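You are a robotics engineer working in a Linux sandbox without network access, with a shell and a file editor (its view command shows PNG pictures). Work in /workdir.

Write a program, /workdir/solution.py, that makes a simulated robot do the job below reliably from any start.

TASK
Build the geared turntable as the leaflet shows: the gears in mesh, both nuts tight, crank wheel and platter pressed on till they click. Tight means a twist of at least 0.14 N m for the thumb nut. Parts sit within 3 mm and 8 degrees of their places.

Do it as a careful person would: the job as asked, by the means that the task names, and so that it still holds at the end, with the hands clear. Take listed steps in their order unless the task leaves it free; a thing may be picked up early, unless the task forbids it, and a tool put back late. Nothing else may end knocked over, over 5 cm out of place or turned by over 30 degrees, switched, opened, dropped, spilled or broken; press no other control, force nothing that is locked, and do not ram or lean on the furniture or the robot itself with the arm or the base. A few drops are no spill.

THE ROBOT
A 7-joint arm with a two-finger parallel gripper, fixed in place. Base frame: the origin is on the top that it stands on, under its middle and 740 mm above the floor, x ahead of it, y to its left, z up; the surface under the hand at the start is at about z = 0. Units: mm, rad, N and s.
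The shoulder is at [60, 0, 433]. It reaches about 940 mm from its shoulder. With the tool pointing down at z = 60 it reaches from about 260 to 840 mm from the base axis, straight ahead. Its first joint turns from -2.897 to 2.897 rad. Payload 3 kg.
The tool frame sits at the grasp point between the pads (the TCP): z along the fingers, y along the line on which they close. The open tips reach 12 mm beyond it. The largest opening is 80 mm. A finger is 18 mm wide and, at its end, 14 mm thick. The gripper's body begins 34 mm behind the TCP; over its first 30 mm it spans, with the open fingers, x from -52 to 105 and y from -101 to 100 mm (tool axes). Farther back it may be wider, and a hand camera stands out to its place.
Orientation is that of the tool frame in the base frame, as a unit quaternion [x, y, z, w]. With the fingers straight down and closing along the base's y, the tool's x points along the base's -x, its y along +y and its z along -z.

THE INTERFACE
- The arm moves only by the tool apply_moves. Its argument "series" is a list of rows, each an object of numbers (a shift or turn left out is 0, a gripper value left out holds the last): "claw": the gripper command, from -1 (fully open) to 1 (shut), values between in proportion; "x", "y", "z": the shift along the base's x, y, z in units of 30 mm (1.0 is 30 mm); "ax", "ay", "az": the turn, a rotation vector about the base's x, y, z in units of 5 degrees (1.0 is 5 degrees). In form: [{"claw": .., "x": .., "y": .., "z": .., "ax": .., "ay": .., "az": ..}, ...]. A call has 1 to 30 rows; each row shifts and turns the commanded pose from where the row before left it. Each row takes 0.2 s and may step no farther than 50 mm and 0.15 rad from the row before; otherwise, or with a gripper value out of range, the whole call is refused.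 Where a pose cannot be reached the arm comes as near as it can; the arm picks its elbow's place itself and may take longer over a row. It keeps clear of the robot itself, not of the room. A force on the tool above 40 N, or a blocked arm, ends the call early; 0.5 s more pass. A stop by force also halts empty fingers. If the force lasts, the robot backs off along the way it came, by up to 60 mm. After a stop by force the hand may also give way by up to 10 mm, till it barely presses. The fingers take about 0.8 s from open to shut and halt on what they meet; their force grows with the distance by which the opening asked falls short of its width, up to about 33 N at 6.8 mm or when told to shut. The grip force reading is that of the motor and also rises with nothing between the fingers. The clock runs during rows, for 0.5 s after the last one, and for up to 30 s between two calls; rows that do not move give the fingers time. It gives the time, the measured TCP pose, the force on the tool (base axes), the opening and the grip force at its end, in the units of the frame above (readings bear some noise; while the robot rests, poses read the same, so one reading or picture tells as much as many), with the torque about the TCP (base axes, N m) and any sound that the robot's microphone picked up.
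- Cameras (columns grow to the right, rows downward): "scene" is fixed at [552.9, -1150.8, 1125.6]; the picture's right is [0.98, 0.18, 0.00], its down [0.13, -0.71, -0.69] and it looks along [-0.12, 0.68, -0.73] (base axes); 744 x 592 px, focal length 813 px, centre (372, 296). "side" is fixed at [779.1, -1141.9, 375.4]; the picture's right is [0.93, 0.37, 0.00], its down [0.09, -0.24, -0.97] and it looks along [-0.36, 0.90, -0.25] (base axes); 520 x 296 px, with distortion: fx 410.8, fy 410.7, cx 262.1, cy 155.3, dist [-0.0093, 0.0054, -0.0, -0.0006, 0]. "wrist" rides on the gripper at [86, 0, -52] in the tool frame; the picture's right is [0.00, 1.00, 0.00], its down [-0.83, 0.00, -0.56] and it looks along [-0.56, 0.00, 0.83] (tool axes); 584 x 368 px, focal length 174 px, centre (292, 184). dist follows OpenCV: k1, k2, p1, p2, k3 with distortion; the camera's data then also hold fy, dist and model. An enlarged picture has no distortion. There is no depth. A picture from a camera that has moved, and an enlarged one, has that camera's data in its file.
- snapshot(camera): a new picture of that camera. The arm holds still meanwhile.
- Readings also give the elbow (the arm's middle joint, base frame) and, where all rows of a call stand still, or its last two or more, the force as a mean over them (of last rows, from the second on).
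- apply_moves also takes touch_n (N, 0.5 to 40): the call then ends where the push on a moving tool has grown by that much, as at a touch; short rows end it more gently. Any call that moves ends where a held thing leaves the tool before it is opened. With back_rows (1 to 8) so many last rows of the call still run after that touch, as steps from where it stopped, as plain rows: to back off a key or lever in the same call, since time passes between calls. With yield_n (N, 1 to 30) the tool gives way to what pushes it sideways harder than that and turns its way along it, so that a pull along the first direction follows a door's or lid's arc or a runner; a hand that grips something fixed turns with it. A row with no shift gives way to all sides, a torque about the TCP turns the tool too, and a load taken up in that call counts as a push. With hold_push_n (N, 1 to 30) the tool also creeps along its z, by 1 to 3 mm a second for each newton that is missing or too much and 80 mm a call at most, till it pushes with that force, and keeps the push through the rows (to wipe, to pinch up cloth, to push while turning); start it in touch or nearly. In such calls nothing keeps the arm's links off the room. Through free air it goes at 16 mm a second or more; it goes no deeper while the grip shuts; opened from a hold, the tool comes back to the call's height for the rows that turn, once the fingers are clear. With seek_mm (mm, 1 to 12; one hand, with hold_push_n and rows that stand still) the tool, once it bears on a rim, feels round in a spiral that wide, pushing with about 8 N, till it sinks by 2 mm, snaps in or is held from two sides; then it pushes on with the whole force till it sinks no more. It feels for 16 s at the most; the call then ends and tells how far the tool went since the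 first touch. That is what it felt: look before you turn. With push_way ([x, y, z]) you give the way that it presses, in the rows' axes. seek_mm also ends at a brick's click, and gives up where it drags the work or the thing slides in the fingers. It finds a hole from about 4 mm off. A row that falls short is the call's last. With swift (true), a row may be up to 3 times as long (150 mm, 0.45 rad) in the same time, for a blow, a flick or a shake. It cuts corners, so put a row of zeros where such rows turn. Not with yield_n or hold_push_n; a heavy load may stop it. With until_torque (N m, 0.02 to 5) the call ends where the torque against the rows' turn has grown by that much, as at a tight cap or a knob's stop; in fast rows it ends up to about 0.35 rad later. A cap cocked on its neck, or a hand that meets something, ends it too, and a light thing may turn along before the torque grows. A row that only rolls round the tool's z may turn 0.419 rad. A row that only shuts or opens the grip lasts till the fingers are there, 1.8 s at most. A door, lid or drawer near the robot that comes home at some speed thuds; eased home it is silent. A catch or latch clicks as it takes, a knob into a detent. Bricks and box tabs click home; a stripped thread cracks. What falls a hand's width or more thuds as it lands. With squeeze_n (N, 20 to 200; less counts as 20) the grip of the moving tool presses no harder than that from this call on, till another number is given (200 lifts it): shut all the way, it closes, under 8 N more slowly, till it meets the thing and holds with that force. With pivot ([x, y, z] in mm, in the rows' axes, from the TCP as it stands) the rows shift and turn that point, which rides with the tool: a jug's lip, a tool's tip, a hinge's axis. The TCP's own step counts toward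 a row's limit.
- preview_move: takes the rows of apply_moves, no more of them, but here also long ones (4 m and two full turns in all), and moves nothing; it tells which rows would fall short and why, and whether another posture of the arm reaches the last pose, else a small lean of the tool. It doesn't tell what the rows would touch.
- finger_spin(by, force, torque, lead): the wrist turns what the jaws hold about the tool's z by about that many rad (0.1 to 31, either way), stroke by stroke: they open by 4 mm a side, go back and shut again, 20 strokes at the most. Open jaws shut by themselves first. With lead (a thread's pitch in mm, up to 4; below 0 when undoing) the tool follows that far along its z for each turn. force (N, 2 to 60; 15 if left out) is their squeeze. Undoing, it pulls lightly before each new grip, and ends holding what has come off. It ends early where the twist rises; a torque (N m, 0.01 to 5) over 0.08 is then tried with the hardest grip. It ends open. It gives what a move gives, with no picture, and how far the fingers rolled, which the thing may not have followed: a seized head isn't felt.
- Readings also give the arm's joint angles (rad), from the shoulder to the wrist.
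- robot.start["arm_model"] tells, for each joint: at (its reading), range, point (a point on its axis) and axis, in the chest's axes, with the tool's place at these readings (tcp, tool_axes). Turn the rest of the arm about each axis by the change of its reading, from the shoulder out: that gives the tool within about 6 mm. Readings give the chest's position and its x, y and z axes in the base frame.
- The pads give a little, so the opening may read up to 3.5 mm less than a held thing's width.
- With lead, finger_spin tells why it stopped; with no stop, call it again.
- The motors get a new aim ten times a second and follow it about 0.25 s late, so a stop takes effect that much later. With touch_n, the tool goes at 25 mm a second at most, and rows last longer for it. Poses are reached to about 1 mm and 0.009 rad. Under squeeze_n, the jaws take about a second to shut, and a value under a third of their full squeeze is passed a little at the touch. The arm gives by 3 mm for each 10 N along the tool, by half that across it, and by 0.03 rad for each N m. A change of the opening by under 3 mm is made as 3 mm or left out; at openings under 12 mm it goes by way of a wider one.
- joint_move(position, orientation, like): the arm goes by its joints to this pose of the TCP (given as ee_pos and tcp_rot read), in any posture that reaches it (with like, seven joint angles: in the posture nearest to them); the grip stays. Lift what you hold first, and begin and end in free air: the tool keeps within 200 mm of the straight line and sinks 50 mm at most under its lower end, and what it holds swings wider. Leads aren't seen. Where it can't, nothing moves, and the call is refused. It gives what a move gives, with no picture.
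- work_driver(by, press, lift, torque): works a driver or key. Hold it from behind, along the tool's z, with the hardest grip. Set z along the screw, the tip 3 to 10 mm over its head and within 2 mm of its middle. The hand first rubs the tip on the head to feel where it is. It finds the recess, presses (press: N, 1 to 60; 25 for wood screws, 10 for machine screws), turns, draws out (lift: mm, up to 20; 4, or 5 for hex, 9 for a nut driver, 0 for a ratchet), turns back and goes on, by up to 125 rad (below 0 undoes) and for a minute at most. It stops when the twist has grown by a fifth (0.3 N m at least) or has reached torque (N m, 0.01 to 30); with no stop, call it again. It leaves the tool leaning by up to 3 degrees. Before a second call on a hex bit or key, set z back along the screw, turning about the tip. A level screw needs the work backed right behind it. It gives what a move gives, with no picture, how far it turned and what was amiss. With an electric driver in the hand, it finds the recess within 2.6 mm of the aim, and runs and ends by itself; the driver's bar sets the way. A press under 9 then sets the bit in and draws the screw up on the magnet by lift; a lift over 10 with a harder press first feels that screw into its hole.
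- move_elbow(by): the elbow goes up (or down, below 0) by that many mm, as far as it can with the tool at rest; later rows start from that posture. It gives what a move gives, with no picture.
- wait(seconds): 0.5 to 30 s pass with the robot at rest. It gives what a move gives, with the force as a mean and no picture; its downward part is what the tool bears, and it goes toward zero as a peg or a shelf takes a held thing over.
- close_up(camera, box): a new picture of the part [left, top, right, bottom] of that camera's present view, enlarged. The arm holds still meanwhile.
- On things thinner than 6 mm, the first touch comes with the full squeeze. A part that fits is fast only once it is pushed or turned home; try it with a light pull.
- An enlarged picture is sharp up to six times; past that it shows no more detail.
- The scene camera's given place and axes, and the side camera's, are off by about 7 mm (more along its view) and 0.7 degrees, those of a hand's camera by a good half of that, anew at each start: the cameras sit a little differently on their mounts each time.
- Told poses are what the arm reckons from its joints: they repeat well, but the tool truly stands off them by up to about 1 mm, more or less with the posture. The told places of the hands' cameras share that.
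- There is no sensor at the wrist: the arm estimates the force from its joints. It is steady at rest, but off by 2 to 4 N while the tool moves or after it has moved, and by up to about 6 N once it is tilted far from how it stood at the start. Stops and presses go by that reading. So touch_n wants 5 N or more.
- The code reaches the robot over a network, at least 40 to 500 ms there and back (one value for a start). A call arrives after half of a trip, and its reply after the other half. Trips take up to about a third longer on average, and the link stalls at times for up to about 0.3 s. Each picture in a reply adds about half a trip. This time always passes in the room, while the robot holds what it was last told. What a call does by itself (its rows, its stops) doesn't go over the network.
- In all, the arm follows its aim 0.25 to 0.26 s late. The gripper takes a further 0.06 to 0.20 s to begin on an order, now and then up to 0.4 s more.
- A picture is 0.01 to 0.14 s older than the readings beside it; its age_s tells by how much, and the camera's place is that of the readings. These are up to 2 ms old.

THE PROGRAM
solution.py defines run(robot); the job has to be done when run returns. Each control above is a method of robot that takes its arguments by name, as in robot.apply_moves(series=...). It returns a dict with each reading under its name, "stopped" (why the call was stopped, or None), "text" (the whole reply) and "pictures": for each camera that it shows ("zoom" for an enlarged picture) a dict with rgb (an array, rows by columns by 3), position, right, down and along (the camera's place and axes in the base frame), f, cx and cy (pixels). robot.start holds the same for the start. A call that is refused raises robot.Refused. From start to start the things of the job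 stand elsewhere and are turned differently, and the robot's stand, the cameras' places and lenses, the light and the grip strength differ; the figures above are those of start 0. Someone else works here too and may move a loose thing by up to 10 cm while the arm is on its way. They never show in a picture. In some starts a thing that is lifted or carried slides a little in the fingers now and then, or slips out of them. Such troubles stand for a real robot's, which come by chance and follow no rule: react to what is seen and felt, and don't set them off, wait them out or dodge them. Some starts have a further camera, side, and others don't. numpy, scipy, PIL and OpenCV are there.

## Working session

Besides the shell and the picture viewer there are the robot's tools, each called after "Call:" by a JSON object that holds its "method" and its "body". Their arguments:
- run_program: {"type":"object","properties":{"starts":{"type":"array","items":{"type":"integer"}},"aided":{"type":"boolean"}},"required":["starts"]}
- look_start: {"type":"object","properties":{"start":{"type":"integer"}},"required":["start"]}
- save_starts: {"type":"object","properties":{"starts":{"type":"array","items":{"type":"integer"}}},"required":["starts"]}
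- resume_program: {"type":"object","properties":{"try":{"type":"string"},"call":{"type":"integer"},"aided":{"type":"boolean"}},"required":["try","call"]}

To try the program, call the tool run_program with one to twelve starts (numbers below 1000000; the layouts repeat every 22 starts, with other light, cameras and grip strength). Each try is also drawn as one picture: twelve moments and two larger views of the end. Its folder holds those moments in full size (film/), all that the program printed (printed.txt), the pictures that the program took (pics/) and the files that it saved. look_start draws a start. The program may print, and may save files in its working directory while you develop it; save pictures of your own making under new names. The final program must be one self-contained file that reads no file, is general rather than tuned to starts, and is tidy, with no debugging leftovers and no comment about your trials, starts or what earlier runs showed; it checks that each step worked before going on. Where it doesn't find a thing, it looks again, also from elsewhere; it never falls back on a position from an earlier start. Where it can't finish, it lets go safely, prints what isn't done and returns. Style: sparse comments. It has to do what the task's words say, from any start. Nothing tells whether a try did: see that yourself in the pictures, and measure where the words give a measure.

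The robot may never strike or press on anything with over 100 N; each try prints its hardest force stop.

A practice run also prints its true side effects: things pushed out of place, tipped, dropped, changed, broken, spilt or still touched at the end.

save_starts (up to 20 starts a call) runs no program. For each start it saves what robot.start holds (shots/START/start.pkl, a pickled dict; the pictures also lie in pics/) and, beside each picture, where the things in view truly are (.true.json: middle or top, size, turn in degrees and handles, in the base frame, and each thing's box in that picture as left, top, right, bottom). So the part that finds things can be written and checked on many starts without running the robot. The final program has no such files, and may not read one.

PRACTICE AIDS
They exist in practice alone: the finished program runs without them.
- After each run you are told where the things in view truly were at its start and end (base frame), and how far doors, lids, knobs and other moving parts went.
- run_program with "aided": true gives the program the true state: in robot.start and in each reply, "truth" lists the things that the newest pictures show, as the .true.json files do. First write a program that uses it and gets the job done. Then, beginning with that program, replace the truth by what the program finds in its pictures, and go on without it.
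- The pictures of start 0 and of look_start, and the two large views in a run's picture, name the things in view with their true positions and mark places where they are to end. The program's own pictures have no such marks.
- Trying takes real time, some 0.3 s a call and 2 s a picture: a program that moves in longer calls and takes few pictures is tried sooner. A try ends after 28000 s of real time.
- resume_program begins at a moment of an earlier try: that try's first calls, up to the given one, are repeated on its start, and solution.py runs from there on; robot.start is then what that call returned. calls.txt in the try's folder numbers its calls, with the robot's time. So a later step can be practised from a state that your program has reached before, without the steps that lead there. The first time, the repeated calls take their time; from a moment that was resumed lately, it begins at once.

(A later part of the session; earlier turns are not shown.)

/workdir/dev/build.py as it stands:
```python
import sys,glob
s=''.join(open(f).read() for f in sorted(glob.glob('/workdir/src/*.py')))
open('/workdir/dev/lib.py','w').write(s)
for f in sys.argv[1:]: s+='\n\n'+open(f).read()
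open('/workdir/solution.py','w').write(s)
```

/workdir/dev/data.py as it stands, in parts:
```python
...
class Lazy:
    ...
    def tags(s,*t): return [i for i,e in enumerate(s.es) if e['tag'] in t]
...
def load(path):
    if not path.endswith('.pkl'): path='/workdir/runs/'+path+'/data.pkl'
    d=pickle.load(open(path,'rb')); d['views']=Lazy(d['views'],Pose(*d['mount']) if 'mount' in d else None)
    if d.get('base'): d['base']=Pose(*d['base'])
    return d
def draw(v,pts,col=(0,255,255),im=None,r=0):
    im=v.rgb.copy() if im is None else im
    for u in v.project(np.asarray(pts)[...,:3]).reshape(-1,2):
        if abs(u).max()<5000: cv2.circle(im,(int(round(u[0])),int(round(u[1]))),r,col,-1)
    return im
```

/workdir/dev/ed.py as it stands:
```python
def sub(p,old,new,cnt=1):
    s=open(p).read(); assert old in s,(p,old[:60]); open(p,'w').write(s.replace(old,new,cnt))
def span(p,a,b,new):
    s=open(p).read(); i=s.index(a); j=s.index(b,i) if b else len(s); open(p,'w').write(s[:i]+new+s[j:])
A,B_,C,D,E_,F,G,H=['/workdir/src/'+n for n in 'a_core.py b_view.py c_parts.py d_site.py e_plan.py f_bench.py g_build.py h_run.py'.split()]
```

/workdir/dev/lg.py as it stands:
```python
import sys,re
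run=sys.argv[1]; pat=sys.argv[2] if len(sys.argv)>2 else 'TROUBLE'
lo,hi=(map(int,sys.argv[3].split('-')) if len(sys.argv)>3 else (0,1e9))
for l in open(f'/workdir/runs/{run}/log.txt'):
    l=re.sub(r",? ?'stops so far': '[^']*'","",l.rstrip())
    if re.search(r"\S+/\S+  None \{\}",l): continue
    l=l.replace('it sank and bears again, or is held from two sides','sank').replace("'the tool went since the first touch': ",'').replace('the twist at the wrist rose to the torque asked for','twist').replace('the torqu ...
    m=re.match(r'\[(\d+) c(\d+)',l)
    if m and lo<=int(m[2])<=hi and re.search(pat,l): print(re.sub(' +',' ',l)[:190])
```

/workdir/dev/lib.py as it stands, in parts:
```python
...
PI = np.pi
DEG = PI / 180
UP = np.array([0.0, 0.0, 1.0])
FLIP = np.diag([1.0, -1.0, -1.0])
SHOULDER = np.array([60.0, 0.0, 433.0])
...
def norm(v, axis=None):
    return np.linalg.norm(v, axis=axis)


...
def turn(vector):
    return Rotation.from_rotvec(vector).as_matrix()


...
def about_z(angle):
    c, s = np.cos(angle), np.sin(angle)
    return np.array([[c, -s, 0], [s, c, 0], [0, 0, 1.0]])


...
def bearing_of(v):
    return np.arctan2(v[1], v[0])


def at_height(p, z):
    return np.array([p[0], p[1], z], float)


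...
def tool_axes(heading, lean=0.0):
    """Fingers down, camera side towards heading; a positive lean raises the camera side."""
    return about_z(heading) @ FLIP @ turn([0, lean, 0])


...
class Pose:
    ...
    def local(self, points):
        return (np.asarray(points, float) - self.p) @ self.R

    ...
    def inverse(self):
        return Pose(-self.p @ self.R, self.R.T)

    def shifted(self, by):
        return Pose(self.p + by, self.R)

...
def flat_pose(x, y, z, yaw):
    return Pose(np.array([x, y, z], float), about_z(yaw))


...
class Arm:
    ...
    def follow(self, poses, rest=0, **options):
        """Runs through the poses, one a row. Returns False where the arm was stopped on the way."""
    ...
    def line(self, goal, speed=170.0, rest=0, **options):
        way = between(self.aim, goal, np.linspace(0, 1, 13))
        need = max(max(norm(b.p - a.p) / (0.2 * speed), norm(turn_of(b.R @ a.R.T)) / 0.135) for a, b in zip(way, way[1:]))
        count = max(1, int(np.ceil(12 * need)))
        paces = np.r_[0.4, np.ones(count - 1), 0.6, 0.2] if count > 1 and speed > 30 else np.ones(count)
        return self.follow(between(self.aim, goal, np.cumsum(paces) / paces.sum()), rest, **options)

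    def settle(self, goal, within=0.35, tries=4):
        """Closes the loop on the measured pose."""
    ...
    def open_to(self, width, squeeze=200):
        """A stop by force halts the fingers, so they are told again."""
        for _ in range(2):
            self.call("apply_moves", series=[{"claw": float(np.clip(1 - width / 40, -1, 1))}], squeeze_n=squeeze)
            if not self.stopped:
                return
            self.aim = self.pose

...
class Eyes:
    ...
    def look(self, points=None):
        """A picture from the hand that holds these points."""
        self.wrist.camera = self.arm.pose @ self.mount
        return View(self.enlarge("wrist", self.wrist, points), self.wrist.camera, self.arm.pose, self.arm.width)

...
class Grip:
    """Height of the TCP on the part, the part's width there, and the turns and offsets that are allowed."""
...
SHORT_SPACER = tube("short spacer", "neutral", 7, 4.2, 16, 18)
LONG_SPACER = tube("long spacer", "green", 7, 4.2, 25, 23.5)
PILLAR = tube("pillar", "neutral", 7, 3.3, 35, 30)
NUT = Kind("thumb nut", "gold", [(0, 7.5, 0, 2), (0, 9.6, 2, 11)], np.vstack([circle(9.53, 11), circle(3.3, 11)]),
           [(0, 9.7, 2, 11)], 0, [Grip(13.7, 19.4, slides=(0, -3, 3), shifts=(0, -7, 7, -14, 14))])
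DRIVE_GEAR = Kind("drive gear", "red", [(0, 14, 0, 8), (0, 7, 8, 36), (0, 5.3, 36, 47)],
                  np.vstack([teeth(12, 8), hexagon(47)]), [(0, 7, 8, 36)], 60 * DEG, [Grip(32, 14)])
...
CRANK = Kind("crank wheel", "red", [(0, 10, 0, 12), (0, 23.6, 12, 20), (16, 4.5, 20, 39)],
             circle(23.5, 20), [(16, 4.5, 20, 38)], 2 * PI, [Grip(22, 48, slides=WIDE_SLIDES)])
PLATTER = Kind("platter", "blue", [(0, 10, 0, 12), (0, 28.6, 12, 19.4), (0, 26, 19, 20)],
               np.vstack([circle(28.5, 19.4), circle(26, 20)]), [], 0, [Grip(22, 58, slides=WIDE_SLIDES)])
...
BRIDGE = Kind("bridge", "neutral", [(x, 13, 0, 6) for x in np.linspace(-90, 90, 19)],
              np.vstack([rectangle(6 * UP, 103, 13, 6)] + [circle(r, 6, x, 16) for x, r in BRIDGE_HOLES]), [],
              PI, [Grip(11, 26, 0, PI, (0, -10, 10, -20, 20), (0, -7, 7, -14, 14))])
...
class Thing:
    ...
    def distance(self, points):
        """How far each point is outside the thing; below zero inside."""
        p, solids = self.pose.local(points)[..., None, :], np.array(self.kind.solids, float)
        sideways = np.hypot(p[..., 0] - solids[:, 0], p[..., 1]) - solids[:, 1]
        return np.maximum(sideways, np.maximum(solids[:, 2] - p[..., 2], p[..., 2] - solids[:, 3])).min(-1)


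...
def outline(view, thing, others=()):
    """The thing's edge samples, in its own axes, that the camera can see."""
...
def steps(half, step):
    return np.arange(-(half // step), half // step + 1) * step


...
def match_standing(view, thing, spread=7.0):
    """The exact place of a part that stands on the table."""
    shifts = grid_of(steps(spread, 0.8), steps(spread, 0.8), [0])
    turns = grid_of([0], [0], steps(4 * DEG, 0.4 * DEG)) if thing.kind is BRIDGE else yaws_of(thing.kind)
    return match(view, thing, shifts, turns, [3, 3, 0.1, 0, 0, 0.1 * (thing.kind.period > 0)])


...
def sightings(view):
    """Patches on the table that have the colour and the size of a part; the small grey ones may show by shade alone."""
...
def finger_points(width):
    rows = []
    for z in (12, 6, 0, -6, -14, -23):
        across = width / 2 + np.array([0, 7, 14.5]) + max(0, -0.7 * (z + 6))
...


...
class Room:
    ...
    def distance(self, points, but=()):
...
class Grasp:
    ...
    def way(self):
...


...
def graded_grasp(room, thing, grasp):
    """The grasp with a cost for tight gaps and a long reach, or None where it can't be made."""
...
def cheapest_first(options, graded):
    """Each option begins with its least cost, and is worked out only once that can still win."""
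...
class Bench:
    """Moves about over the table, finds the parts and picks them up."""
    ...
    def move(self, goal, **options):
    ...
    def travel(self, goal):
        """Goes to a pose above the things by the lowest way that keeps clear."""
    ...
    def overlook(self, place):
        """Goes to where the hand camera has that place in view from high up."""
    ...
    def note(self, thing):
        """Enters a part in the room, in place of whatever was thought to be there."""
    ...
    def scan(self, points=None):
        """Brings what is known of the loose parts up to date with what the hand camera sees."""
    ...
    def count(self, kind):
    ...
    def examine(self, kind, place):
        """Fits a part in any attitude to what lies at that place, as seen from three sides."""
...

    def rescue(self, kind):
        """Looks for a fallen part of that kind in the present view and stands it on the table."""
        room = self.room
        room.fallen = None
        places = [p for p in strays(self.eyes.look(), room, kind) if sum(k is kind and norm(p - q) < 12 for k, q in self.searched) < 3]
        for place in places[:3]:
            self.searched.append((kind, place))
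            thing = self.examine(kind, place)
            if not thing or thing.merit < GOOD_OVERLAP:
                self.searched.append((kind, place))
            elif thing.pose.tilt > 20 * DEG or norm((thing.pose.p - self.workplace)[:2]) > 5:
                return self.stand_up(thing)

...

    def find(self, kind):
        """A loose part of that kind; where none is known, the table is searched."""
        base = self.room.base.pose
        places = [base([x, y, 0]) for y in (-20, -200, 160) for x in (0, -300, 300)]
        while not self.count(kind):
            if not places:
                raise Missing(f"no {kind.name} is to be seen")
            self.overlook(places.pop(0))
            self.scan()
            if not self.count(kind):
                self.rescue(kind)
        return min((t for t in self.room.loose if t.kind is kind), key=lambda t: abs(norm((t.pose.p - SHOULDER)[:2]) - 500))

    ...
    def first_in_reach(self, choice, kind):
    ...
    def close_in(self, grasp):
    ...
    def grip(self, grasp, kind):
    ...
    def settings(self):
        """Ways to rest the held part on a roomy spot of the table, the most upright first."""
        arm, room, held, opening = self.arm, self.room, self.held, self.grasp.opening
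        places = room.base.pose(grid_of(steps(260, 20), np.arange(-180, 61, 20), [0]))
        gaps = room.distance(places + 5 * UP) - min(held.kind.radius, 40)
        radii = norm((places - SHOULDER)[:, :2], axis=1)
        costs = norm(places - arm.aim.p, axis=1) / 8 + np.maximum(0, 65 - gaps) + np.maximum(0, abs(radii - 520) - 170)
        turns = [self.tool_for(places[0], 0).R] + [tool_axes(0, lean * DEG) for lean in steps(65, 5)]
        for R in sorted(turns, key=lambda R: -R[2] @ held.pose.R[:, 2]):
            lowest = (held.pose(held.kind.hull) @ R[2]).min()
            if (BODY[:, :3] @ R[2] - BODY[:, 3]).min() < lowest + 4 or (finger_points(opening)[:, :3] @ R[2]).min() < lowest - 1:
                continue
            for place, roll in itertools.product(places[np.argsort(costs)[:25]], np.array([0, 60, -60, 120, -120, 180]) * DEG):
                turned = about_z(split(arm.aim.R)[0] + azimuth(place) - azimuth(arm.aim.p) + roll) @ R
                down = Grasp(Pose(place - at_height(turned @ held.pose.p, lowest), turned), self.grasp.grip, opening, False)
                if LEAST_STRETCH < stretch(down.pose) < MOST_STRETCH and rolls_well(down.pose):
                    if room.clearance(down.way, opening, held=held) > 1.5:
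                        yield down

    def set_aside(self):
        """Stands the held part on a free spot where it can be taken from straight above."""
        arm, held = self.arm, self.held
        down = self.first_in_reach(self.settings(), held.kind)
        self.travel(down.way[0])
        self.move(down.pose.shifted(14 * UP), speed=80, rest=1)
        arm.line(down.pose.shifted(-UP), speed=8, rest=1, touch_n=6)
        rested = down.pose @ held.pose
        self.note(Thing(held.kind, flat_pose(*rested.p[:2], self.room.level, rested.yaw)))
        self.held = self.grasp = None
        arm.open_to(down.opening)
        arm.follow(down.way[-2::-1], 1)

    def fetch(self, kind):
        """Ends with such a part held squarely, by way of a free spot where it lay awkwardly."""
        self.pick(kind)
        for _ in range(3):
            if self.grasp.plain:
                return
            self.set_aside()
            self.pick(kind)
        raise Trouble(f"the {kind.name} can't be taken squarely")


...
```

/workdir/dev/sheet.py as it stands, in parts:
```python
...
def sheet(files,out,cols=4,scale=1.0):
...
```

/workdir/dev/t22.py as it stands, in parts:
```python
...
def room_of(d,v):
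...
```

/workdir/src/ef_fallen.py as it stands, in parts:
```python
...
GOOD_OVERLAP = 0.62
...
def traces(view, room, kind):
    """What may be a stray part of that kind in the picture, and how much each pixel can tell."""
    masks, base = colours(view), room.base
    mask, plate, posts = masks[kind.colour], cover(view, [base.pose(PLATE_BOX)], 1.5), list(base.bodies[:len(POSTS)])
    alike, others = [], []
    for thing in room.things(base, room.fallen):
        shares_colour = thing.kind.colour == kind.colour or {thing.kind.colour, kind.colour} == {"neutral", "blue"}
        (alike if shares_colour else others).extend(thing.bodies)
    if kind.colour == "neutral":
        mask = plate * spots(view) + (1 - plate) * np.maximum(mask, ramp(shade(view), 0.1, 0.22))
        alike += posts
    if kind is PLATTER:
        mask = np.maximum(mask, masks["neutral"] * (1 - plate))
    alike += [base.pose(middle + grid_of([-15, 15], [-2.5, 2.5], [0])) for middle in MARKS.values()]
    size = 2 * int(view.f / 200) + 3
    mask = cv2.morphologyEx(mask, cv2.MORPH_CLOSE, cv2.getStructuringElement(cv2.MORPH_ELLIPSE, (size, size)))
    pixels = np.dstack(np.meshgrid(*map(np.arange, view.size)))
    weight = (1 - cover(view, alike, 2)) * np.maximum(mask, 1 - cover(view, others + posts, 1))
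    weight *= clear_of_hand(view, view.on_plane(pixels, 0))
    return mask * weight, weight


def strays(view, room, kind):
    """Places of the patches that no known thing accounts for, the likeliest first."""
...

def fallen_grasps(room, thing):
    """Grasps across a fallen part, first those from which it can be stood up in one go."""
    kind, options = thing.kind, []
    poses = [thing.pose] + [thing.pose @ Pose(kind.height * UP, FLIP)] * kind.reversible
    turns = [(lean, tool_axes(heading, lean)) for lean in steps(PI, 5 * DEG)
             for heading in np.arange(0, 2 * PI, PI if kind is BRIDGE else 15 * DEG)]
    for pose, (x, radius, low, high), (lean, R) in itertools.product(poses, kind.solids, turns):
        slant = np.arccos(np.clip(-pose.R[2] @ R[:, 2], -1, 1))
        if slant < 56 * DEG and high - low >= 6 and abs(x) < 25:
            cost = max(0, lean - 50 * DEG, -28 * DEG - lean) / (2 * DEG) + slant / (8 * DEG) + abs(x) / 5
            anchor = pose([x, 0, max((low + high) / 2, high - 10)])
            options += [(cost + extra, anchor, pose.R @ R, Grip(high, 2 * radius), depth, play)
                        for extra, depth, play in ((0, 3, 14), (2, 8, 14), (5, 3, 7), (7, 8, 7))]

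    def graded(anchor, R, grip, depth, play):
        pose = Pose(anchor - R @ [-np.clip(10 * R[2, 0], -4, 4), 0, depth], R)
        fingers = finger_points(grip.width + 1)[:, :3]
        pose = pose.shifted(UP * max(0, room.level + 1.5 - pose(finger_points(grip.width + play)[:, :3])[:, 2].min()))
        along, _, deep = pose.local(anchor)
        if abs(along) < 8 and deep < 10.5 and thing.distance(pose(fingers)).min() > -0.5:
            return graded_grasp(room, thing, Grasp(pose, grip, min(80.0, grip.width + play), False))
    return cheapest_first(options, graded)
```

View /workdir/runs/035_start15/film.png

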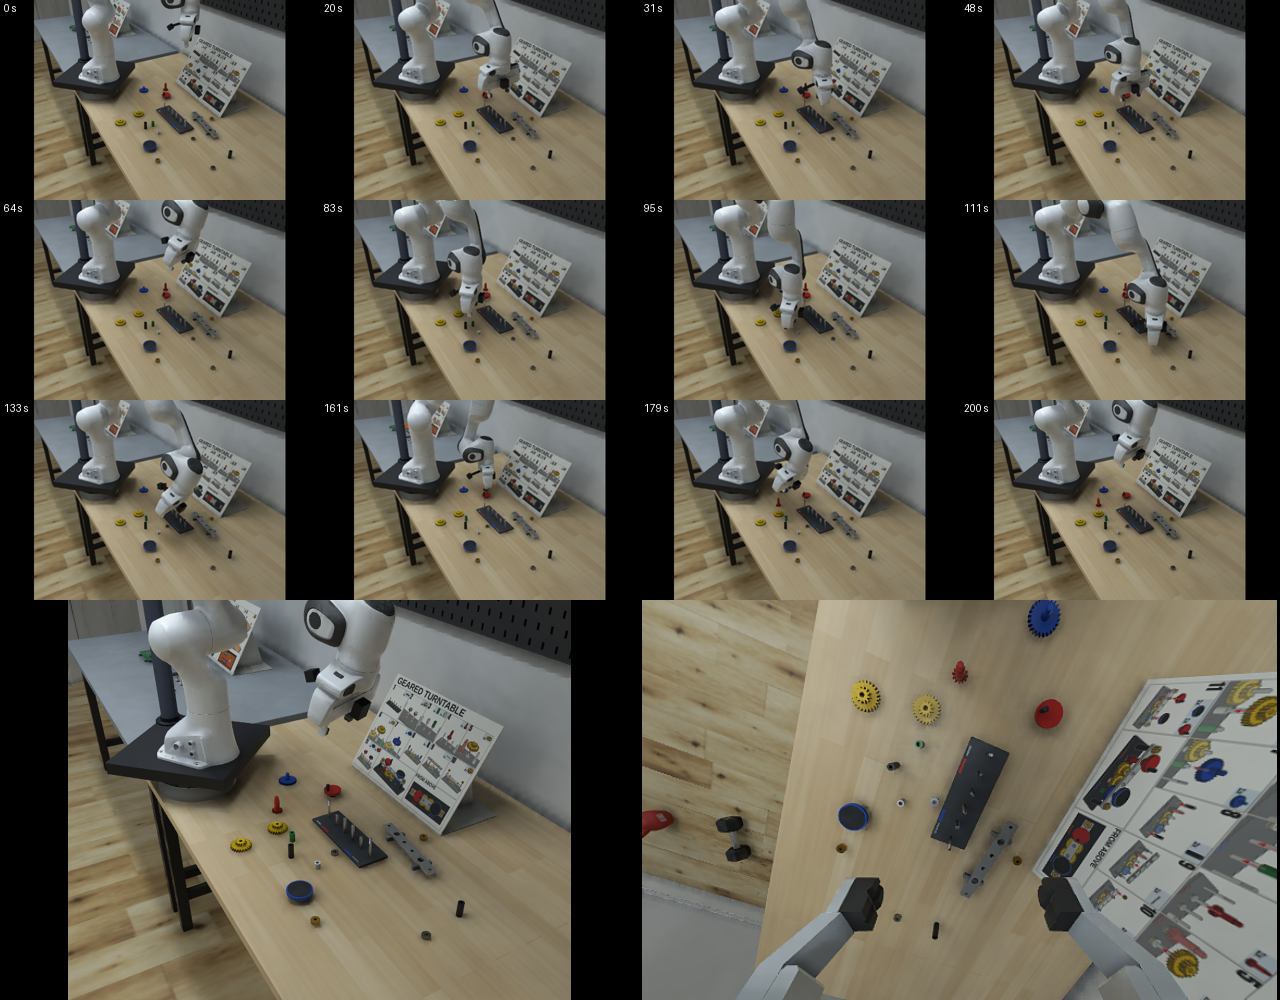

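```bash
cd /workdir; python3 dev/lg.py 035_start15 '.' 84-200 | cut -c1-170 | head -30; cat runs/035_start15/printed.txt; for s in 3 9 14; do grep -m1 -n "" runs/035_start$s/calls.txt >/dev/null; done; sed -n 300,303p runs/035_start3/calls.txt | cut -c1-400
```

```text
[77 c84 v55] SURVEY leaflet [562. 75. 0.] n=15 crawh:0.76 thunu:0.84 thunu:0.84 plapl:0.92 drige:0.73 douge:0.79 bribr:0.76 lonsp:0.80 douge:0.81 pilpi:0.74 thrbe:0.80 pi
[84 c95 v61] LINEUP long spacer [ 395.6 -233.1 -0.1] t[0. 0.] y0.0 m0.80 lean0 plainTrue Terr[ 0.6 -0.1 -0.6] y146 t0
[95 c100 v62] TROUBLE the long spacer is no longer there @pick<fetch<drop_test
[102 c108 v64] LINEUP thrust bearing [ 596.5 -278.6 -0. ] t[0. 0.] y0.0 m0.78 lean0 plainTrue Terr[ 0.5 -0.6 -0.5] y88 t0
[112 c115 v66] hand [-0.1 -0.3 13.4] t[ 0.3 -0.1] y-173.3 m0.93 was [-0.1 0. 13.4] w17.6 Terr[ 0.4 -0.7 -0.4] y88 t0
[115 c117 v67] hand [ 0.7 -0.3 12.9] t[-0. -0.1] y-173.3 m0.90 was [-0.1 -0.3 13.4] w17.6 Terr[-0.1 -0.7 -0. ] y88 t0
[125 c122 v67] run/<module> wait None p[ 478.9 -239.3 98.3] F[ 0. 1. -1.] w80.0
[125 c122 v67] DROPPED thrust bearing
[135 c139 v76] RECOVERED
[135 c139 v76] TRUE []
[141 c148 v84] RESCUED thrust bearing 2 []
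[152 c155 v86] LINEUP drive gear [368.1 113.4 0. ] t[0. 0.] y42.3 m0.78 lean0 plainTrue
[163 c162 v88] hand [ 0.4 -0.3 32.5] t[-0. -0.] y161.0 m0.60 was [ 0.2 0. 32.6] w12.9
[166 c164 v89] hand [ 0.1 -0.1 32.7] t[-0.4 -0.2] y160.4 m0.65 was [ 0.4 -0.3 32.5] w12.9
[175 c169 v89] run/<module> wait None p[ 331.1 -112. 117.5] F[-1. 0. -1.] w80.0
[175 c169 v89] DROPPED drive gear
[186 c187 v99] RECOVERED
[186 c187 v99] TRUE []
[193 c199 v110] RESCUED drive gear 1 []
0 built; troubles 1 t 199.6
300 369.1 s apply_moves
301 370.3 s apply_moves
302 372.9 s apply_moves
303 374.0 s apply_moves
```

```bash
cd /workdir/dev; python3 - <<'E'
from t22 import *
d=load('035_start17'); V=d['views']
last=None
for i,e in enumerate(V.es):
    t=[(x['name'],x['centre'],x['tilt']) for x in e['truth'] or [] if 'spacer' in x['name']]
    if t and i>50 and t!=last: print(i,e['tag'],e['call'],t); last=t
ims=[]
for run,kinds in (('035_start17',[SHORT_SPACER,LONG_SPACER]),('035_start16',[CRANK])):
  d=load(run); V=d['views']
  for i in V.tags('identify'):
    if i<60: continue
    v=V[i]; s=sightings(v)
    fits=[match_standing(v,t) for t in s[:3]]
    if any(f.kind in kinds for f in fits):
        print(run,i,[(f.kind.name,f.pose.p.round(),round(f.merit,2)) for f in fits]); f=max(fits,key=lambda f:f.merit); ims.append(draw(v,f.pose(outline(v,f)[:,:3]),r=1))
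sheet(ims,'/tmp/a.png',4,0.55)
E
```

```text
51 identify 81 [('short spacer', [508.0, 1.0, 8.0], 0), ('long spacer', [479.0, 90.0, 13.0], 0)]
77 seen_in_hand 148 [('short spacer', [507.0, 1.0, 86.0], 0), ('long spacer', [479.0, 90.0, 13.0], 0)]
78 scan 162 [('short spacer', [463.0, 71.0, 7.0], 90), ('long spacer', [478.0, 88.0, 13.0], 0)]
89 scan 200 [('short spacer', [463.0, 8.0, 7.0], 90), ('long spacer', [478.0, 88.0, 13.0], 0)]
104 scan 240 [('short spacer', [463.0, 8.0, 7.0], 90), ('long spacer', [602.0, 129.0, 7.0], 90)]
035_start17 60 [('thrust bearing', array([ 408., -176.,   -0.]), np.float64(0.09)), ('short spacer', array([ 414., -175.,   -0.]), np.float64(0.1))]
035_start17 61 [('thrust bearing', array([417., 105.,  -0.]), np.float64(0.69)), ('thrust bearing', array([417., 105.,  -0.]), np.float64(0.69)), ('short spacer', array([418., 102.,  -0.]), np.float64(0.3))]
035_start17 62 [('thrust bearing', array([417., 105.,  -0.]), np.float64(0.71)), ('thrust bearing', array([417., 105.,  -0.]), np.float64(0.71)), ('short spacer', array([546.,  24.,   0.]), np.float64(0.62))]
035_start17 64 [('thrust bearing', array([397., 305.,   0.]), np.float64(0.12)), ('short spacer', array([400., 299.,  -0.]), np.float64(0.14))]
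035_start17 67 [('short spacer', array([546.,  27.,  -0.]), np.float64(0.53)), ('short spacer', array([546.,  27.,  -0.]), np.float64(0.53)), ('short spacer', array([508.,   0.,   0.]), np.float64(0.73))]
035_start17 70 [('thrust bearing', array([395., 305.,   0.]), np.float64(0.14)), ('short spacer', array([401., 299.,  -0.]), np.float64(0.14))]
035_start17 79 [('thrust bearing', array([416., 105.,   0.]), np.float64(0.9)), ('thrust bearing', array([416., 105.,   0.]), np.float64(0.9)), ('long spacer', array([478.,  88.,  -0.]), np.float64(0.76))]
035_start17 80 [('thrust bearing', array([416., 105.,   0.]), np.float64(0.88)), ('thrust bearing', array([416., 105.,   0.]), np.float64(0.88)), ('long spacer', array([478.,  88.,  -0.]), np.float64(0.74))]
035_start17 81 [('long spacer', array([478.,  88.,  -0.]), np.float64(0.81)), ('pillar', array([546.,  27.,  -0.]), np.float64(0.82)), ('pillar', array([546.,  27.,  -0.]), np.float64(0.82))]
035_start17 82 [('thrust bearing', array([ 313., -174.,    0.]), np.float64(0.1)), ('short spacer', array([ 317., -166.,    0.]), np.float64(0.08))]
035_start17 83 [('short spacer', array([ 273., -163.,   -0.]), np.float64(0.08)), ('thrust bearing', array([ 313., -174.,    0.]), np.float64(0.11)), ('thrust bearing', array([ 272., -174.,   -0.]), np.float64(0.1))]
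035_start17 90 [('long spacer', array([478.,  89.,  -0.]), np.float64(0.77)), ('long spacer', array([478.,  89.,  -0.]), np.float64(0.77)), ('thrust bearing', array([461.,   9.,   0.]), np.float64(0.28))]
035_start17 91 [('thrust bearing', array([ 418., -176.,   -0.]), np.float64(0.14)), ('short spacer', array([ 416., -176.,   -0.]), np.float64(0.22)), ('short spacer', array([ 442., -211.,   -0.]), np.float64(0.24))]
035_start17 92 [('short spacer', array([ 266., -168.,   -0.]), np.float64(0.1)), ('thrust bearing', array([ 265., -176.,   -0.]), np.float64(0.11)), ('short spacer', array([ 283., -198.,   -0.]), np.float64(0.08))]
035_start17 93 [('thrust bearing', array([ 187., -176.,    0.]), np.float64(0.11)), ('thrust bearing', array([ 183., -195.,    0.]), np.float64(0.09)), ('short spacer', array([ 194., -170.,   -0.]), np.float64(0.09))]
035_start17 94 [('thrust bearing', array([ 187., -176.,   -0.]), np.float64(0.1)), ('thrust bearing', array([ 187., -195.,    0.]), np.float64(0.09)), ('short spacer', array([ 194., -171.,    0.]), np.float64(0.1))]
035_start17 95 [('short spacer', array([ 273., -196.,   -0.]), np.float64(0.19)), ('short spacer', array([ 328., -185.,    0.]), np.float64(0.24)), ('thrust bearing', array([ 273., -202.,    0.]), np.float64(0.23))]
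035_start17 96 [('thrust bearing', array([ 641., -176.,    0.]), np.float64(0.19)), ('short spacer', array([ 638., -177.,    0.]), np.float64(0.08))]
035_start17 97 [('short spacer', array([ 266., -167.,    0.]), np.float64(0.09)), ('thrust bearing', array([ 265., -176.,   -0.]), np.float64(0.12)), ('short spacer', array([ 327., -185.,   -0.]), np.float64(0.21))]
035_start17 98 [('thumb nut', array([634., 266.,  -0.]), np.float64(0.86)), ('thumb nut', array([634., 266.,  -0.]), np.float64(0.86)), ('long spacer', array([478.,  89.,  -0.]), np.float64(0.72))]
035_start17 110 [('short spacer', array([ 278., -163.,    0.]), np.float64(0.08)), ('thrust bearing', array([ 277., -174.,   -0.]), np.float64(0.1)), ('short spacer', array([ 323., -165.,   -0.]), np.float64(0.1))]
035_start17 111 [('short spacer', array([517., 314.,   0.]), np.float64(0.15))]
035_start17 112 [('short spacer', array([ 323., -163.,    0.]), np.float64(0.09)), ('thrust bearing', array([ 316., -174.,   -0.]), np.float64(0.1))]
035_start17 115 [('short spacer', array([464.,  13.,  -0.]), np.float64(0.31)), ('short spacer', array([464.,  13.,  -0.]), np.float64(0.31)), ('thrust bearing', array([465.,   6.,   0.]), np.float64(0.3))]
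035_start17 117 [('thrust bearing', array([463.,   6.,  -0.]), np.float64(0.29)), ('thrust bearing', array([463.,   6.,  -0.]), np.float64(0.29)), ('short spacer', array([463.,  13.,  -0.]), np.float64(0.35))]
035_start17 118 [('thrust bearing', array([ 681., -203.,   -0.]), np.float64(0.11)), ('short spacer', array([ 677., -194.,   -0.]), np.float64(0.09))]
035_start17 119 [('short spacer', array([ 290., -165.,    0.]), np.float64(0.11)), ('thrust bearing', array([ 289., -174.,   -0.]), np.float64(0.08))]
035_start17 121 [('short spacer', array([516., 315.,   0.]), np.float64(0.18))]
035_start16 73 [('crank wheel', array([220., 401.,   0.]), np.float64(0.81)), ('crank wheel', array([220., 401.,   0.]), np.float64(0.81)), ('crank wheel', array([220., 401.,   0.]), np.float64(0.81))]
035_start16 88 [('crank wheel', array([220., 401.,  -0.]), np.float64(0.8)), ('crank wheel', array([220., 401.,  -0.]), np.float64(0.8)), ('thrust bearing', array([214., 417.,   0.]), np.float64(0.18))]
035_start16 103 [('crank wheel', array([220., 401.,  -0.]), np.float64(0.8)), ('crank wheel', array([220., 401.,  -0.]), np.float64(0.8)), ('thrust bearing', array([218., 418.,   0.]), np.float64(0.19))]
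035_start16 119 [('crank wheel', array([220., 402.,  -0.]), np.float64(0.83)), ('crank wheel', array([220., 402.,  -0.]), np.float64(0.83)), ('short spacer', array([213., 421.,   0.]), np.float64(0.25))]
035_start16 135 [('crank wheel', array([220., 400.,   0.]), np.float64(0.79)), ('crank wheel', array([220., 400.,   0.]), np.float64(0.79)), ('thumb nut', array([173., 405.,  -0.]), np.float64(0.33))]
035_start16 138 [('crank wheel', array([220., 400.,   0.]), np.float64(0.8)), ('crank wheel', array([220., 400.,   0.]), np.float64(0.8)), ('thumb nut', array([174., 405.,   0.]), np.float64(0.3))]
035_start16 142 [('crank wheel', array([220., 400.,   0.]), np.float64(0.83)), ('crank wheel', array([220., 400.,   0.]), np.float64(0.83)), ('thumb nut', array([176., 402.,   0.]), np.float64(0.44))]
035_start16 155 [('crank wheel', array([219., 400.,   0.]), np.float64(0.81)), ('crank wheel', array([219., 400.,   0.]), np.float64(0.81)), ('thumb nut', array([175., 401.,   0.]), np.float64(0.41))]
035_start16 168 [('crank wheel', array([220., 400.,   0.]), np.float64(0.84)), ('crank wheel', array([220., 400.,   0.]), np.float64(0.83)), ('thumb nut', array([176., 404.,   0.]), np.float64(0.37))]
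035_start16 182 [('crank wheel', array([220., 401.,   0.]), np.float64(0.83)), ('crank wheel', array([220., 401.,   0.]), np.float64(0.83)), ('thumb nut', array([176., 402.,   0.]), np.float64(0.36))]
035_start16 189 [('crank wheel', array([219., 401.,  -0.]), np.float64(0.71)), ('crank wheel', array([219., 401.,  -0.]), np.float64(0.71)), ('thumb nut', array([176., 401.,   0.]), np.float64(0.4))]
035_start16 197 [('crank wheel', array([  9., 304.,  -0.]), np.float64(0.56)), ('thrust bearing', array([-20., 280.,  -0.]), np.float64(0.14)), ('thrust bearing', array([  8., 269.,   0.]), np.float64(0.08))]
```

View /tmp/a.png

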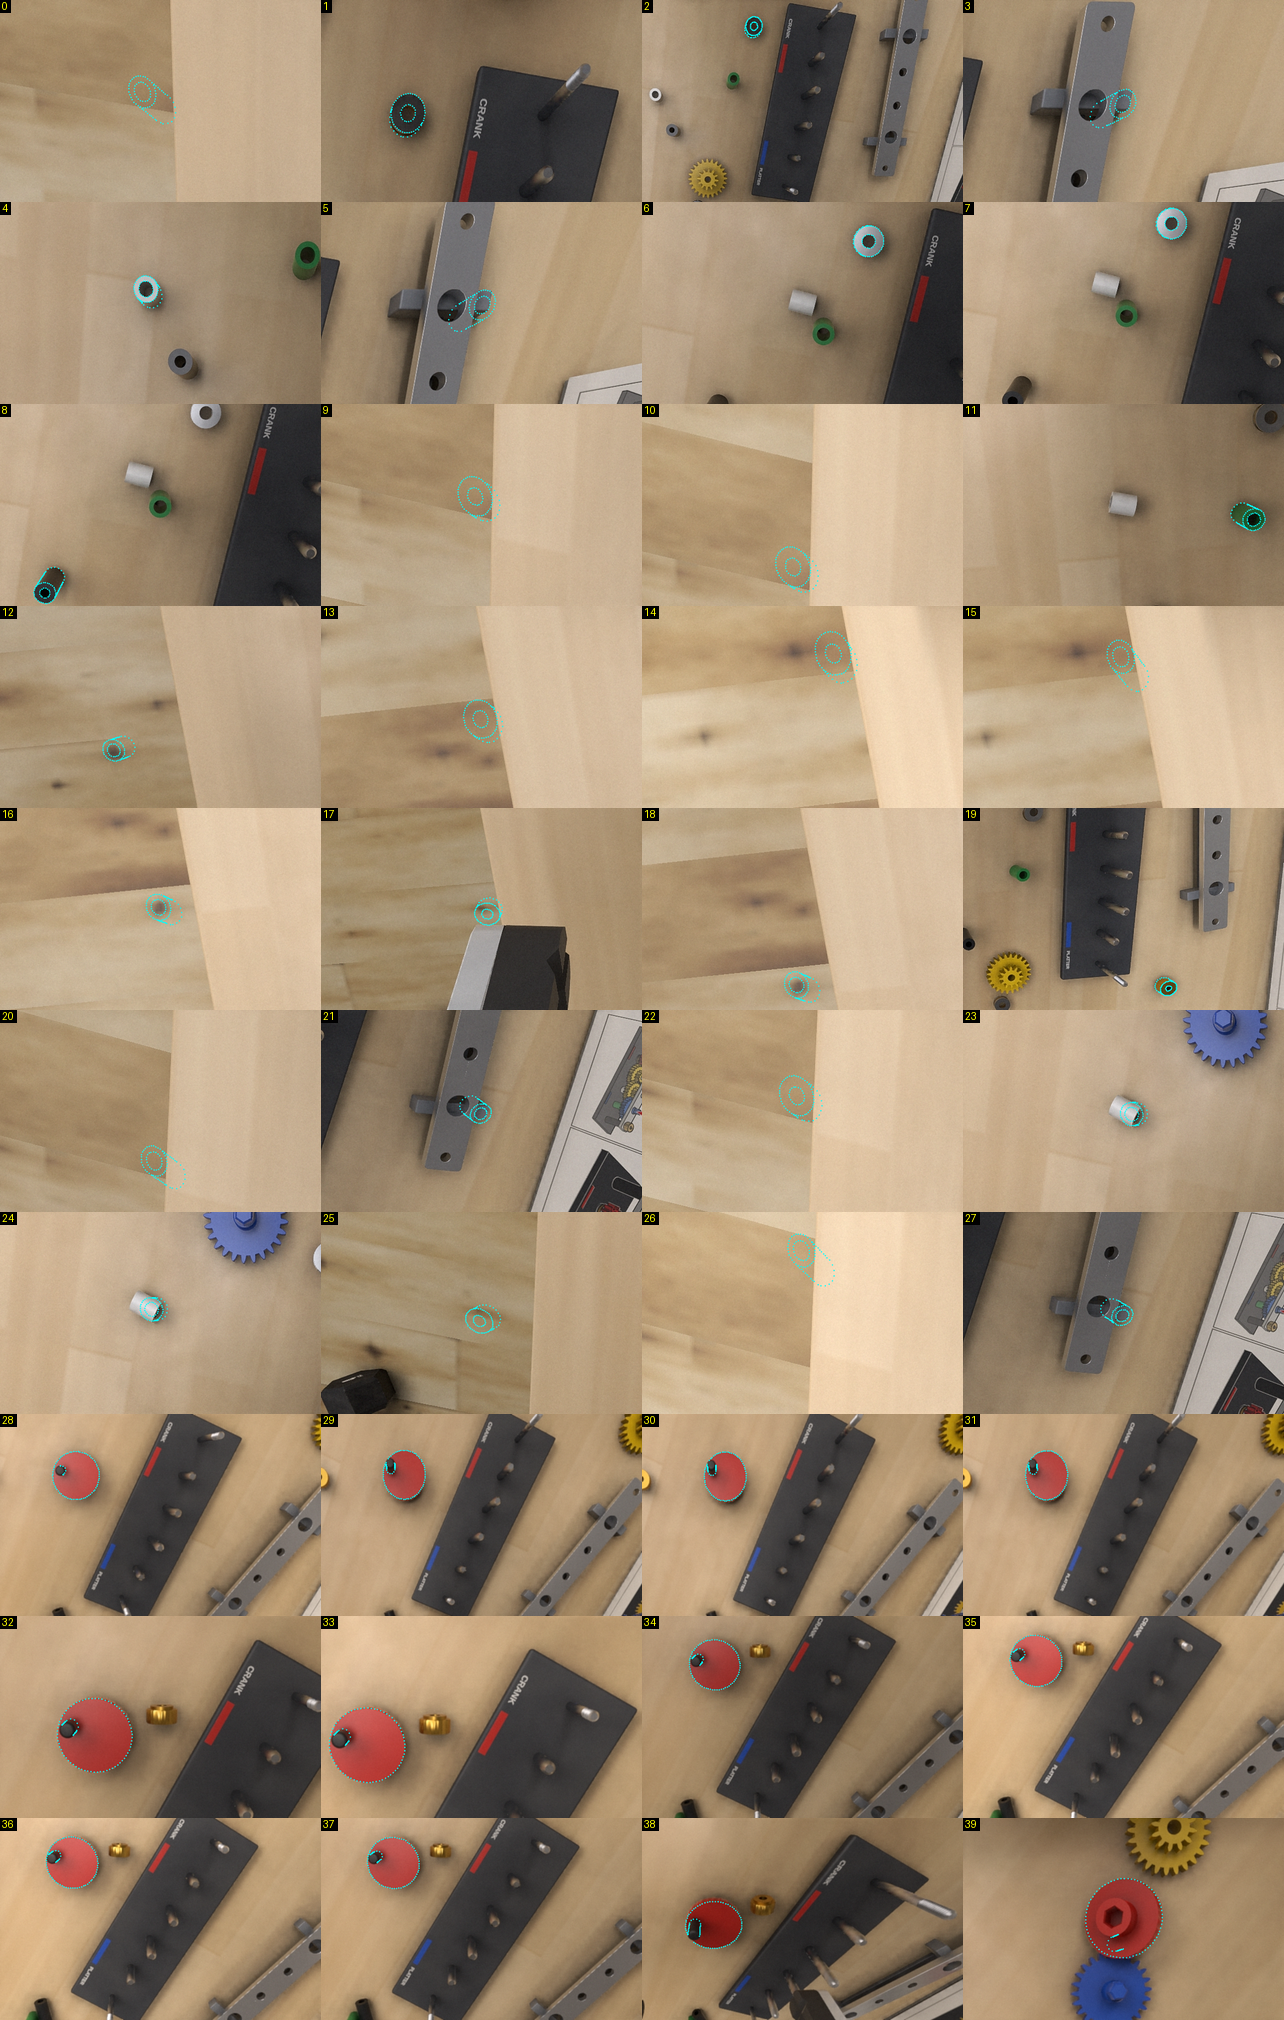

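```bash
cd /workdir; python3 - <<'E'
import sys; sys.path.insert(0,'dev')
from ed import *
EF='/workdir/src/ef_fallen.py'
sub(EF,"    if kind is PLATTER:\n","    if kind in (CRANK, PLATTER):\n")
span(EF,"def fallen_grasps(",None,'''def other_way_up(thing):
    return Thing(thing.kind, thing.pose @ Pose(thing.kind.height * UP, FLIP))


def fallen_holds(thing):
    """Costs, places, tool axes and widths of holds: across the part, best so that one go stands it up, or on its ends."""
    kind = thing.kind
    turns = [(lean, tool_axes(heading, lean)) for lean in steps(PI, 5 * DEG)
             for heading in np.arange(0, 2 * PI, PI if kind is BRIDGE else 15 * DEG)]
    for pose in [thing.pose] + [other_way_up(thing).pose] * kind.reversible:
        for (x, radius, low, high), (lean, R) in itertools.product(kind.solids, turns):
            if high - low >= 6 and abs(x) < 25:
                cost = min(22, max(0, lean - 50 * DEG, -25 * DEG - lean) / (1.5 * DEG)) + abs(x) / 5
                for extra, z in ((0, max((low + high) / 2, high - 10)), (9, high - 1), (11, low + 1)):
                    yield cost + extra, pose([x, 0, z]), pose.R @ R, 2 * radius
    if kind.radius < 15:
        for heading, side in itertools.product(steps(PI, 10 * DEG), (-1, 1)):
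            yield 26, thing.middle, thing.pose.R @ about_z(heading) @ turn([side * PI / 2, 0, 0]), kind.height


def fallen_grasps(room, thing):
    def graded(anchor, R, grip, depth, play):
        pose = Pose(anchor - R @ [-np.clip(10 * R[2, 0], -4, 4), 0, depth], R)
        fingers = finger_points(grip.width + 1)[:, :3]
        pose = pose.shifted(UP * max(0, room.level + 1.5 - pose(finger_points(grip.width + play)[:, :3])[:, 2].min()))
        along, _, deep = pose.local(anchor)
        if abs(along) < 8 and deep < 10.5 and thing.distance(pose(fingers)).min() > -0.5:
            return graded_grasp(room, thing, Grasp(pose, grip, min(80.0, grip.width + play), False))

    options = [(cost + extra + np.arccos(min(1, -R[2, 2])) / (8 * DEG), anchor, R, Grip(0, width), depth, play)
               for cost, anchor, R, width in fallen_holds(thing) if -R[2, 2] > np.cos(56 * DEG) and abs(R[2, 1]) < 0.6
               for extra, depth, play in ((0, 3, 14), (2, 8, 14), (5, 3, 7), (7, 8, 7))]
    return cheapest_first(options, graded)
''')
span(F,"    def rescue(self, kind):","    def find(self, kind):",'''    def fallen_in_view(self, kind):
        """A part of that kind that the hand camera sees out of place; no spot is examined for ever."""
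        self.room.fallen = None
        places = [p for p in strays(self.eyes.look(), self.room, kind)
                  if sum(k is kind and norm(p - q) < 12 for k, q in self.searched) < 3]
        for place in places[:3]:
            self.searched.append((kind, place))
            thing = self.examine(kind, place)
            if not thing or thing.merit < GOOD_OVERLAP:
                self.searched += [(kind, place)] * 2
            elif thing.pose.tilt > 20 * DEG or norm((thing.pose.p - self.workplace)[:2]) > 5:
                return thing

    def rescue(self, kind):
        """Takes up a fallen part and rests it as upright as the hand can, till it stands on the table."""
        arm, room, known = self.arm, self.room, self.count(kind)
        for _ in range(4):
            thing = room.fallen = self.fallen_in_view(kind)
            if not thing:
                return
            grasp = self.first_in_reach(fallen_grasps(room, thing), kind)
            self.close_in(grasp)
            self.grip(grasp, kind)
            if kind.reversible and thing.pose.R[:, 2] @ grasp.pose.R @ [0.5, 0, -1] < 0:
                thing = other_way_up(thing)
            self.held, room.fallen = Thing(kind, grasp.pose.inverse() @ thing.pose), None
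            self.move(arm.aim.shifted(4 * UP), speed=20)
            self.move(grasp.way[0], speed=60, rest=1)
            self.overlook(self.set_aside())
            self.scan()
            if self.count(kind) > known:
                return

''')
sub(F,"for R in sorted(turns, key=lambda R: -R[2] @ held.pose.R[:, 2]):","for R in sorted(turns, key=lambda R: np.arccos(np.clip(R[2] @ held.pose.R[:, 2], -1, 1)) + 0.2 * R[2, 2]):")
span(F,"    def set_aside(self):","    def fetch(self, kind):",'''    def set_aside(self):
        """Rests the held part on a free spot where it can be taken from straight above, and tells where."""
        arm, held = self.arm, self.held
        down = self.first_in_reach(self.settings(), held.kind)
        self.travel(down.way[0])
        self.move(down.pose.shifted(14 * UP), speed=80, rest=1)
        arm.settle(down.pose.shifted(5 * UP), 0.8)
        arm.line(down.pose.shifted(-2 * UP), speed=5, rest=1, touch_n=7)
        rested = down.pose @ held.pose
        if rested.tilt < 3 * DEG:
            self.note(Thing(held.kind, flat_pose(*rested.p[:2], self.room.level, rested.yaw)))
        self.held = self.grasp = None
        arm.open_to(down.opening)
        arm.follow(down.way[-2::-1], 1)
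        return rested.p

''')
E
python3 dev/build.py; cat > dev/t25.py <<'E'
from t22 import *
import sys
rng=np.random.default_rng(int(sys.argv[1])); 
class FA: pass
TIPS={PILLAR:21.8,LONG_SPACER:29,SHORT_SPACER:41,NUT:60,DRIVE_GEAR:40}
def lying(kind,p,yaw,room):
    tilt=77*DEG if kind is DRIVE_GEAR else PI/2
    R=about_z(yaw)@turn([0,tilt,0]); t=Thing(kind,Pose(np.zeros(3),R)); t.pose=t.pose.shifted(at_height(p-t.middle,0)); t.pose=t.pose.shifted(UP*(room.level-t.pose(kind.hull)[:,2].min())); return t
rooms=[]
for s in (1,2,3,4,5,7,8,9,10,11,12,13):
    d=load(f'030_start{s}'); V=d['views']; i=V.tags('line_up')[0]; v=V[i]; rooms.append((s,d,v))
    d['views']=None; v.rgb=None
stats=[]
for n in range(int(sys.argv[2])):
    s,d,v=rooms[rng.integers(len(rooms))]; r=room_of(d,v); kind=list(TIPS)[rng.integers(5)]
    cand=[t for t in r.loose if t.kind is kind]
    if not cand: continue
    src=cand[0]; r.loose.remove(src)
    for _ in range(100):
        p=src.pose.p+rng.uniform(0,0.8)*(r.base.pose.p-src.pose.p)+rng.normal(0,25,3)
        t=lying(kind,p,rng.uniform(0,2*PI),r)
        if r.distance(t.pose(kind.hull)).min()>0.2: break
    out=[]; t0=time.time()
    for rnd in range(3):
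        r.fallen=t; gap=r.distance(t.pose(kind.hull),[t]).min()
        g=next(fallen_grasps(r,t),None)
        if not g: out.append(f'NOGRASP gap{gap:.0f} r{norm((t.middle-SHOULDER)[:2]):.0f} loc{r.base.pose.local(t.middle).round()}'); break
        if kind.reversible and t.pose.R[:,2]@g.pose.R@[0.5,0,-1]<0: t=other_way_up(t)
        b=Bench.__new__(Bench); b.arm=FA(); b.arm.aim=g.way[0]; b.room=r; b.held=Thing(kind,g.pose.inverse()@t.pose); b.grasp=g; r.fallen=None
        dn=next(b.settings(),None)
        if not dn: out.append('NOSET'); break
        P=dn.pose@b.held.pose; out.append(f'[w{g.grip.width:.0f}/{g.opening:.0f} lean{np.degrees(np.arcsin(g.pose.R[2,0])):.0f}>{np.degrees(np.arcsin(dn.pose.R[2,0])):.0f} tilt{P.tilt/DEG:.0f}]')
        if P.tilt/DEG<TIPS[kind]-3: out.append('UP'); break
        t=lying(kind,P.p,bearing_of(P.R[:,2]),r)
    print(s,kind.name,*out,f'{time.time()-t0:.0f}s',flush=True)
E
cd dev; (timeout 500 python3 t25.py 1 25 > /tmp/o1 2>&1 &) ; timeout 500 python3 t25.py 2 25 > /tmp/o2 2>&1; sleep 20; cat /tmp/o1 /tmp/o2
```

```text
7 short spacer [w14/28 lean-25>30 tilt35] UP 1s
13 pillar [w14/28 lean-30>55 tilt5] UP 0s
7 short spacer [w14/28 lean-30>25 tilt35] UP 0s
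5 thumb nut [w19/33 lean-15>-30 tilt75] [w19/33 lean-20>35 tilt35] UP 2s
8 short spacer [w16/30 lean-0>0 tilt90] [w14/28 lean-30>25 tilt35] UP 2s
11 thumb nut [w19/33 lean-15>20 tilt55] UP 1s
10 drive gear [w14/28 lean-27>50 tilt0] UP 1s
13 drive gear [w14/28 lean-26>50 tilt0] UP 1s
9 long spacer [w14/28 lean-25>50 tilt15] UP 0s
8 thumb nut [w19/33 lean-5>-30 tilt65] [w19/33 lean-30>15 tilt45] UP 1s
13 short spacer [w14/28 lean-20>30 tilt40] [w14/28 lean-25>30 tilt35] UP 1s
12 long spacer [w14/28 lean-30>45 tilt15] UP 1s
5 long spacer [w14/28 lean-25>50 tilt15] UP 0s
2 thumb nut [w19/33 lean-25>15 tilt50] UP 0s
4 thumb nut [w11/25 lean-20>0 tilt90] [w19/33 lean-30>15 tilt45] UP 2s
13 long spacer [w14/28 lean-15>50 tilt25] UP 1s
9 short spacer [w14/28 lean-30>25 tilt35] UP 0s
10 thumb nut [w19/33 lean-25>15 tilt50] UP 0s
1 pillar [w14/28 lean-30>55 tilt5] UP 0s
5 long spacer [w14/21 lean-30>50 tilt10] UP 2s
8 thumb nut [w19/33 lean-30>15 tilt45] UP 0s
1 short spacer [w14/28 lean-30>25 tilt35] UP 0s
9 pillar [w14/28 lean-30>55 tilt5] UP 0s
7 pillar [w14/28 lean-30>55 tilt5] UP 0s
5 pillar [w14/28 lean-30>55 tilt5] UP 0s
12 long spacer [w14/28 lean-30>45 tilt15] UP 1s
4 pillar [w14/28 lean-30>55 tilt5] UP 0s
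13 short spacer [w16/30 lean-0>0 tilt90] [w14/28 lean-30>25 tilt35] UP 2s
11 thumb nut [w19/33 lean-30>30 tilt30] UP 1s
9 drive gear [w11/25 lean-26>50 tilt0] UP 1s
2 thumb nut [w19/33 lean-15>20 tilt55] UP 1s
1 drive gear [w11/25 lean-26>50 tilt0] UP 1s
8 pillar [w35/49 lean30>0 tilt90] [w14/28 lean-30>55 tilt5] UP 3s
5 thumb nut [w19/33 lean-15>20 tilt55] UP 1s
1 drive gear [w28/42 lean-26>30 tilt20] UP 1s
8 short spacer [w14/28 lean-30>25 tilt35] UP 0s
11 thumb nut [w11/25 lean-10>0 tilt90] [w19/33 lean0>-30 tilt60] [w19/33 lean0>-30 tilt60] 2s
4 pillar [w35/49 lean-0>0 tilt90] [w14/28 lean-30>55 tilt5] UP 3s
3 short spacer [w14/28 lean-20>30 tilt40] [w14/28 lean-20>30 tilt40] [w14/28 lean-20>30 tilt40] 1s
3 drive gear [w14/28 lean-26>50 tilt0] UP 1s
1 drive gear [w14/28 lean-27>50 tilt0] UP 0s
2 long spacer [w14/28 lean-25>50 tilt15] UP 0s
11 thumb nut [w11/25 lean20>0 tilt90] [w19/33 lean-25>15 tilt50] UP 2s
10 long spacer [w14/28 lean-20>50 tilt20] UP 0s
3 long spacer [w14/28 lean-30>50 tilt10] UP 0s
13 thumb nut [w19/33 lean35>-15 tilt40] UP 1s
4 thumb nut [w19/33 lean-35>30 tilt25] UP 1s
5 long spacer [w25/39 lean-0>0 tilt90] [w14/28 lean-30>50 tilt10] UP 2s
11 pillar [w35/49 lean-30>0 tilt90] [w14/28 lean-30>55 tilt5] UP 3s
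1 pillar [w14/28 lean5>50 tilt45] [w14/28 lean-30>55 tilt5] UP 3s
```

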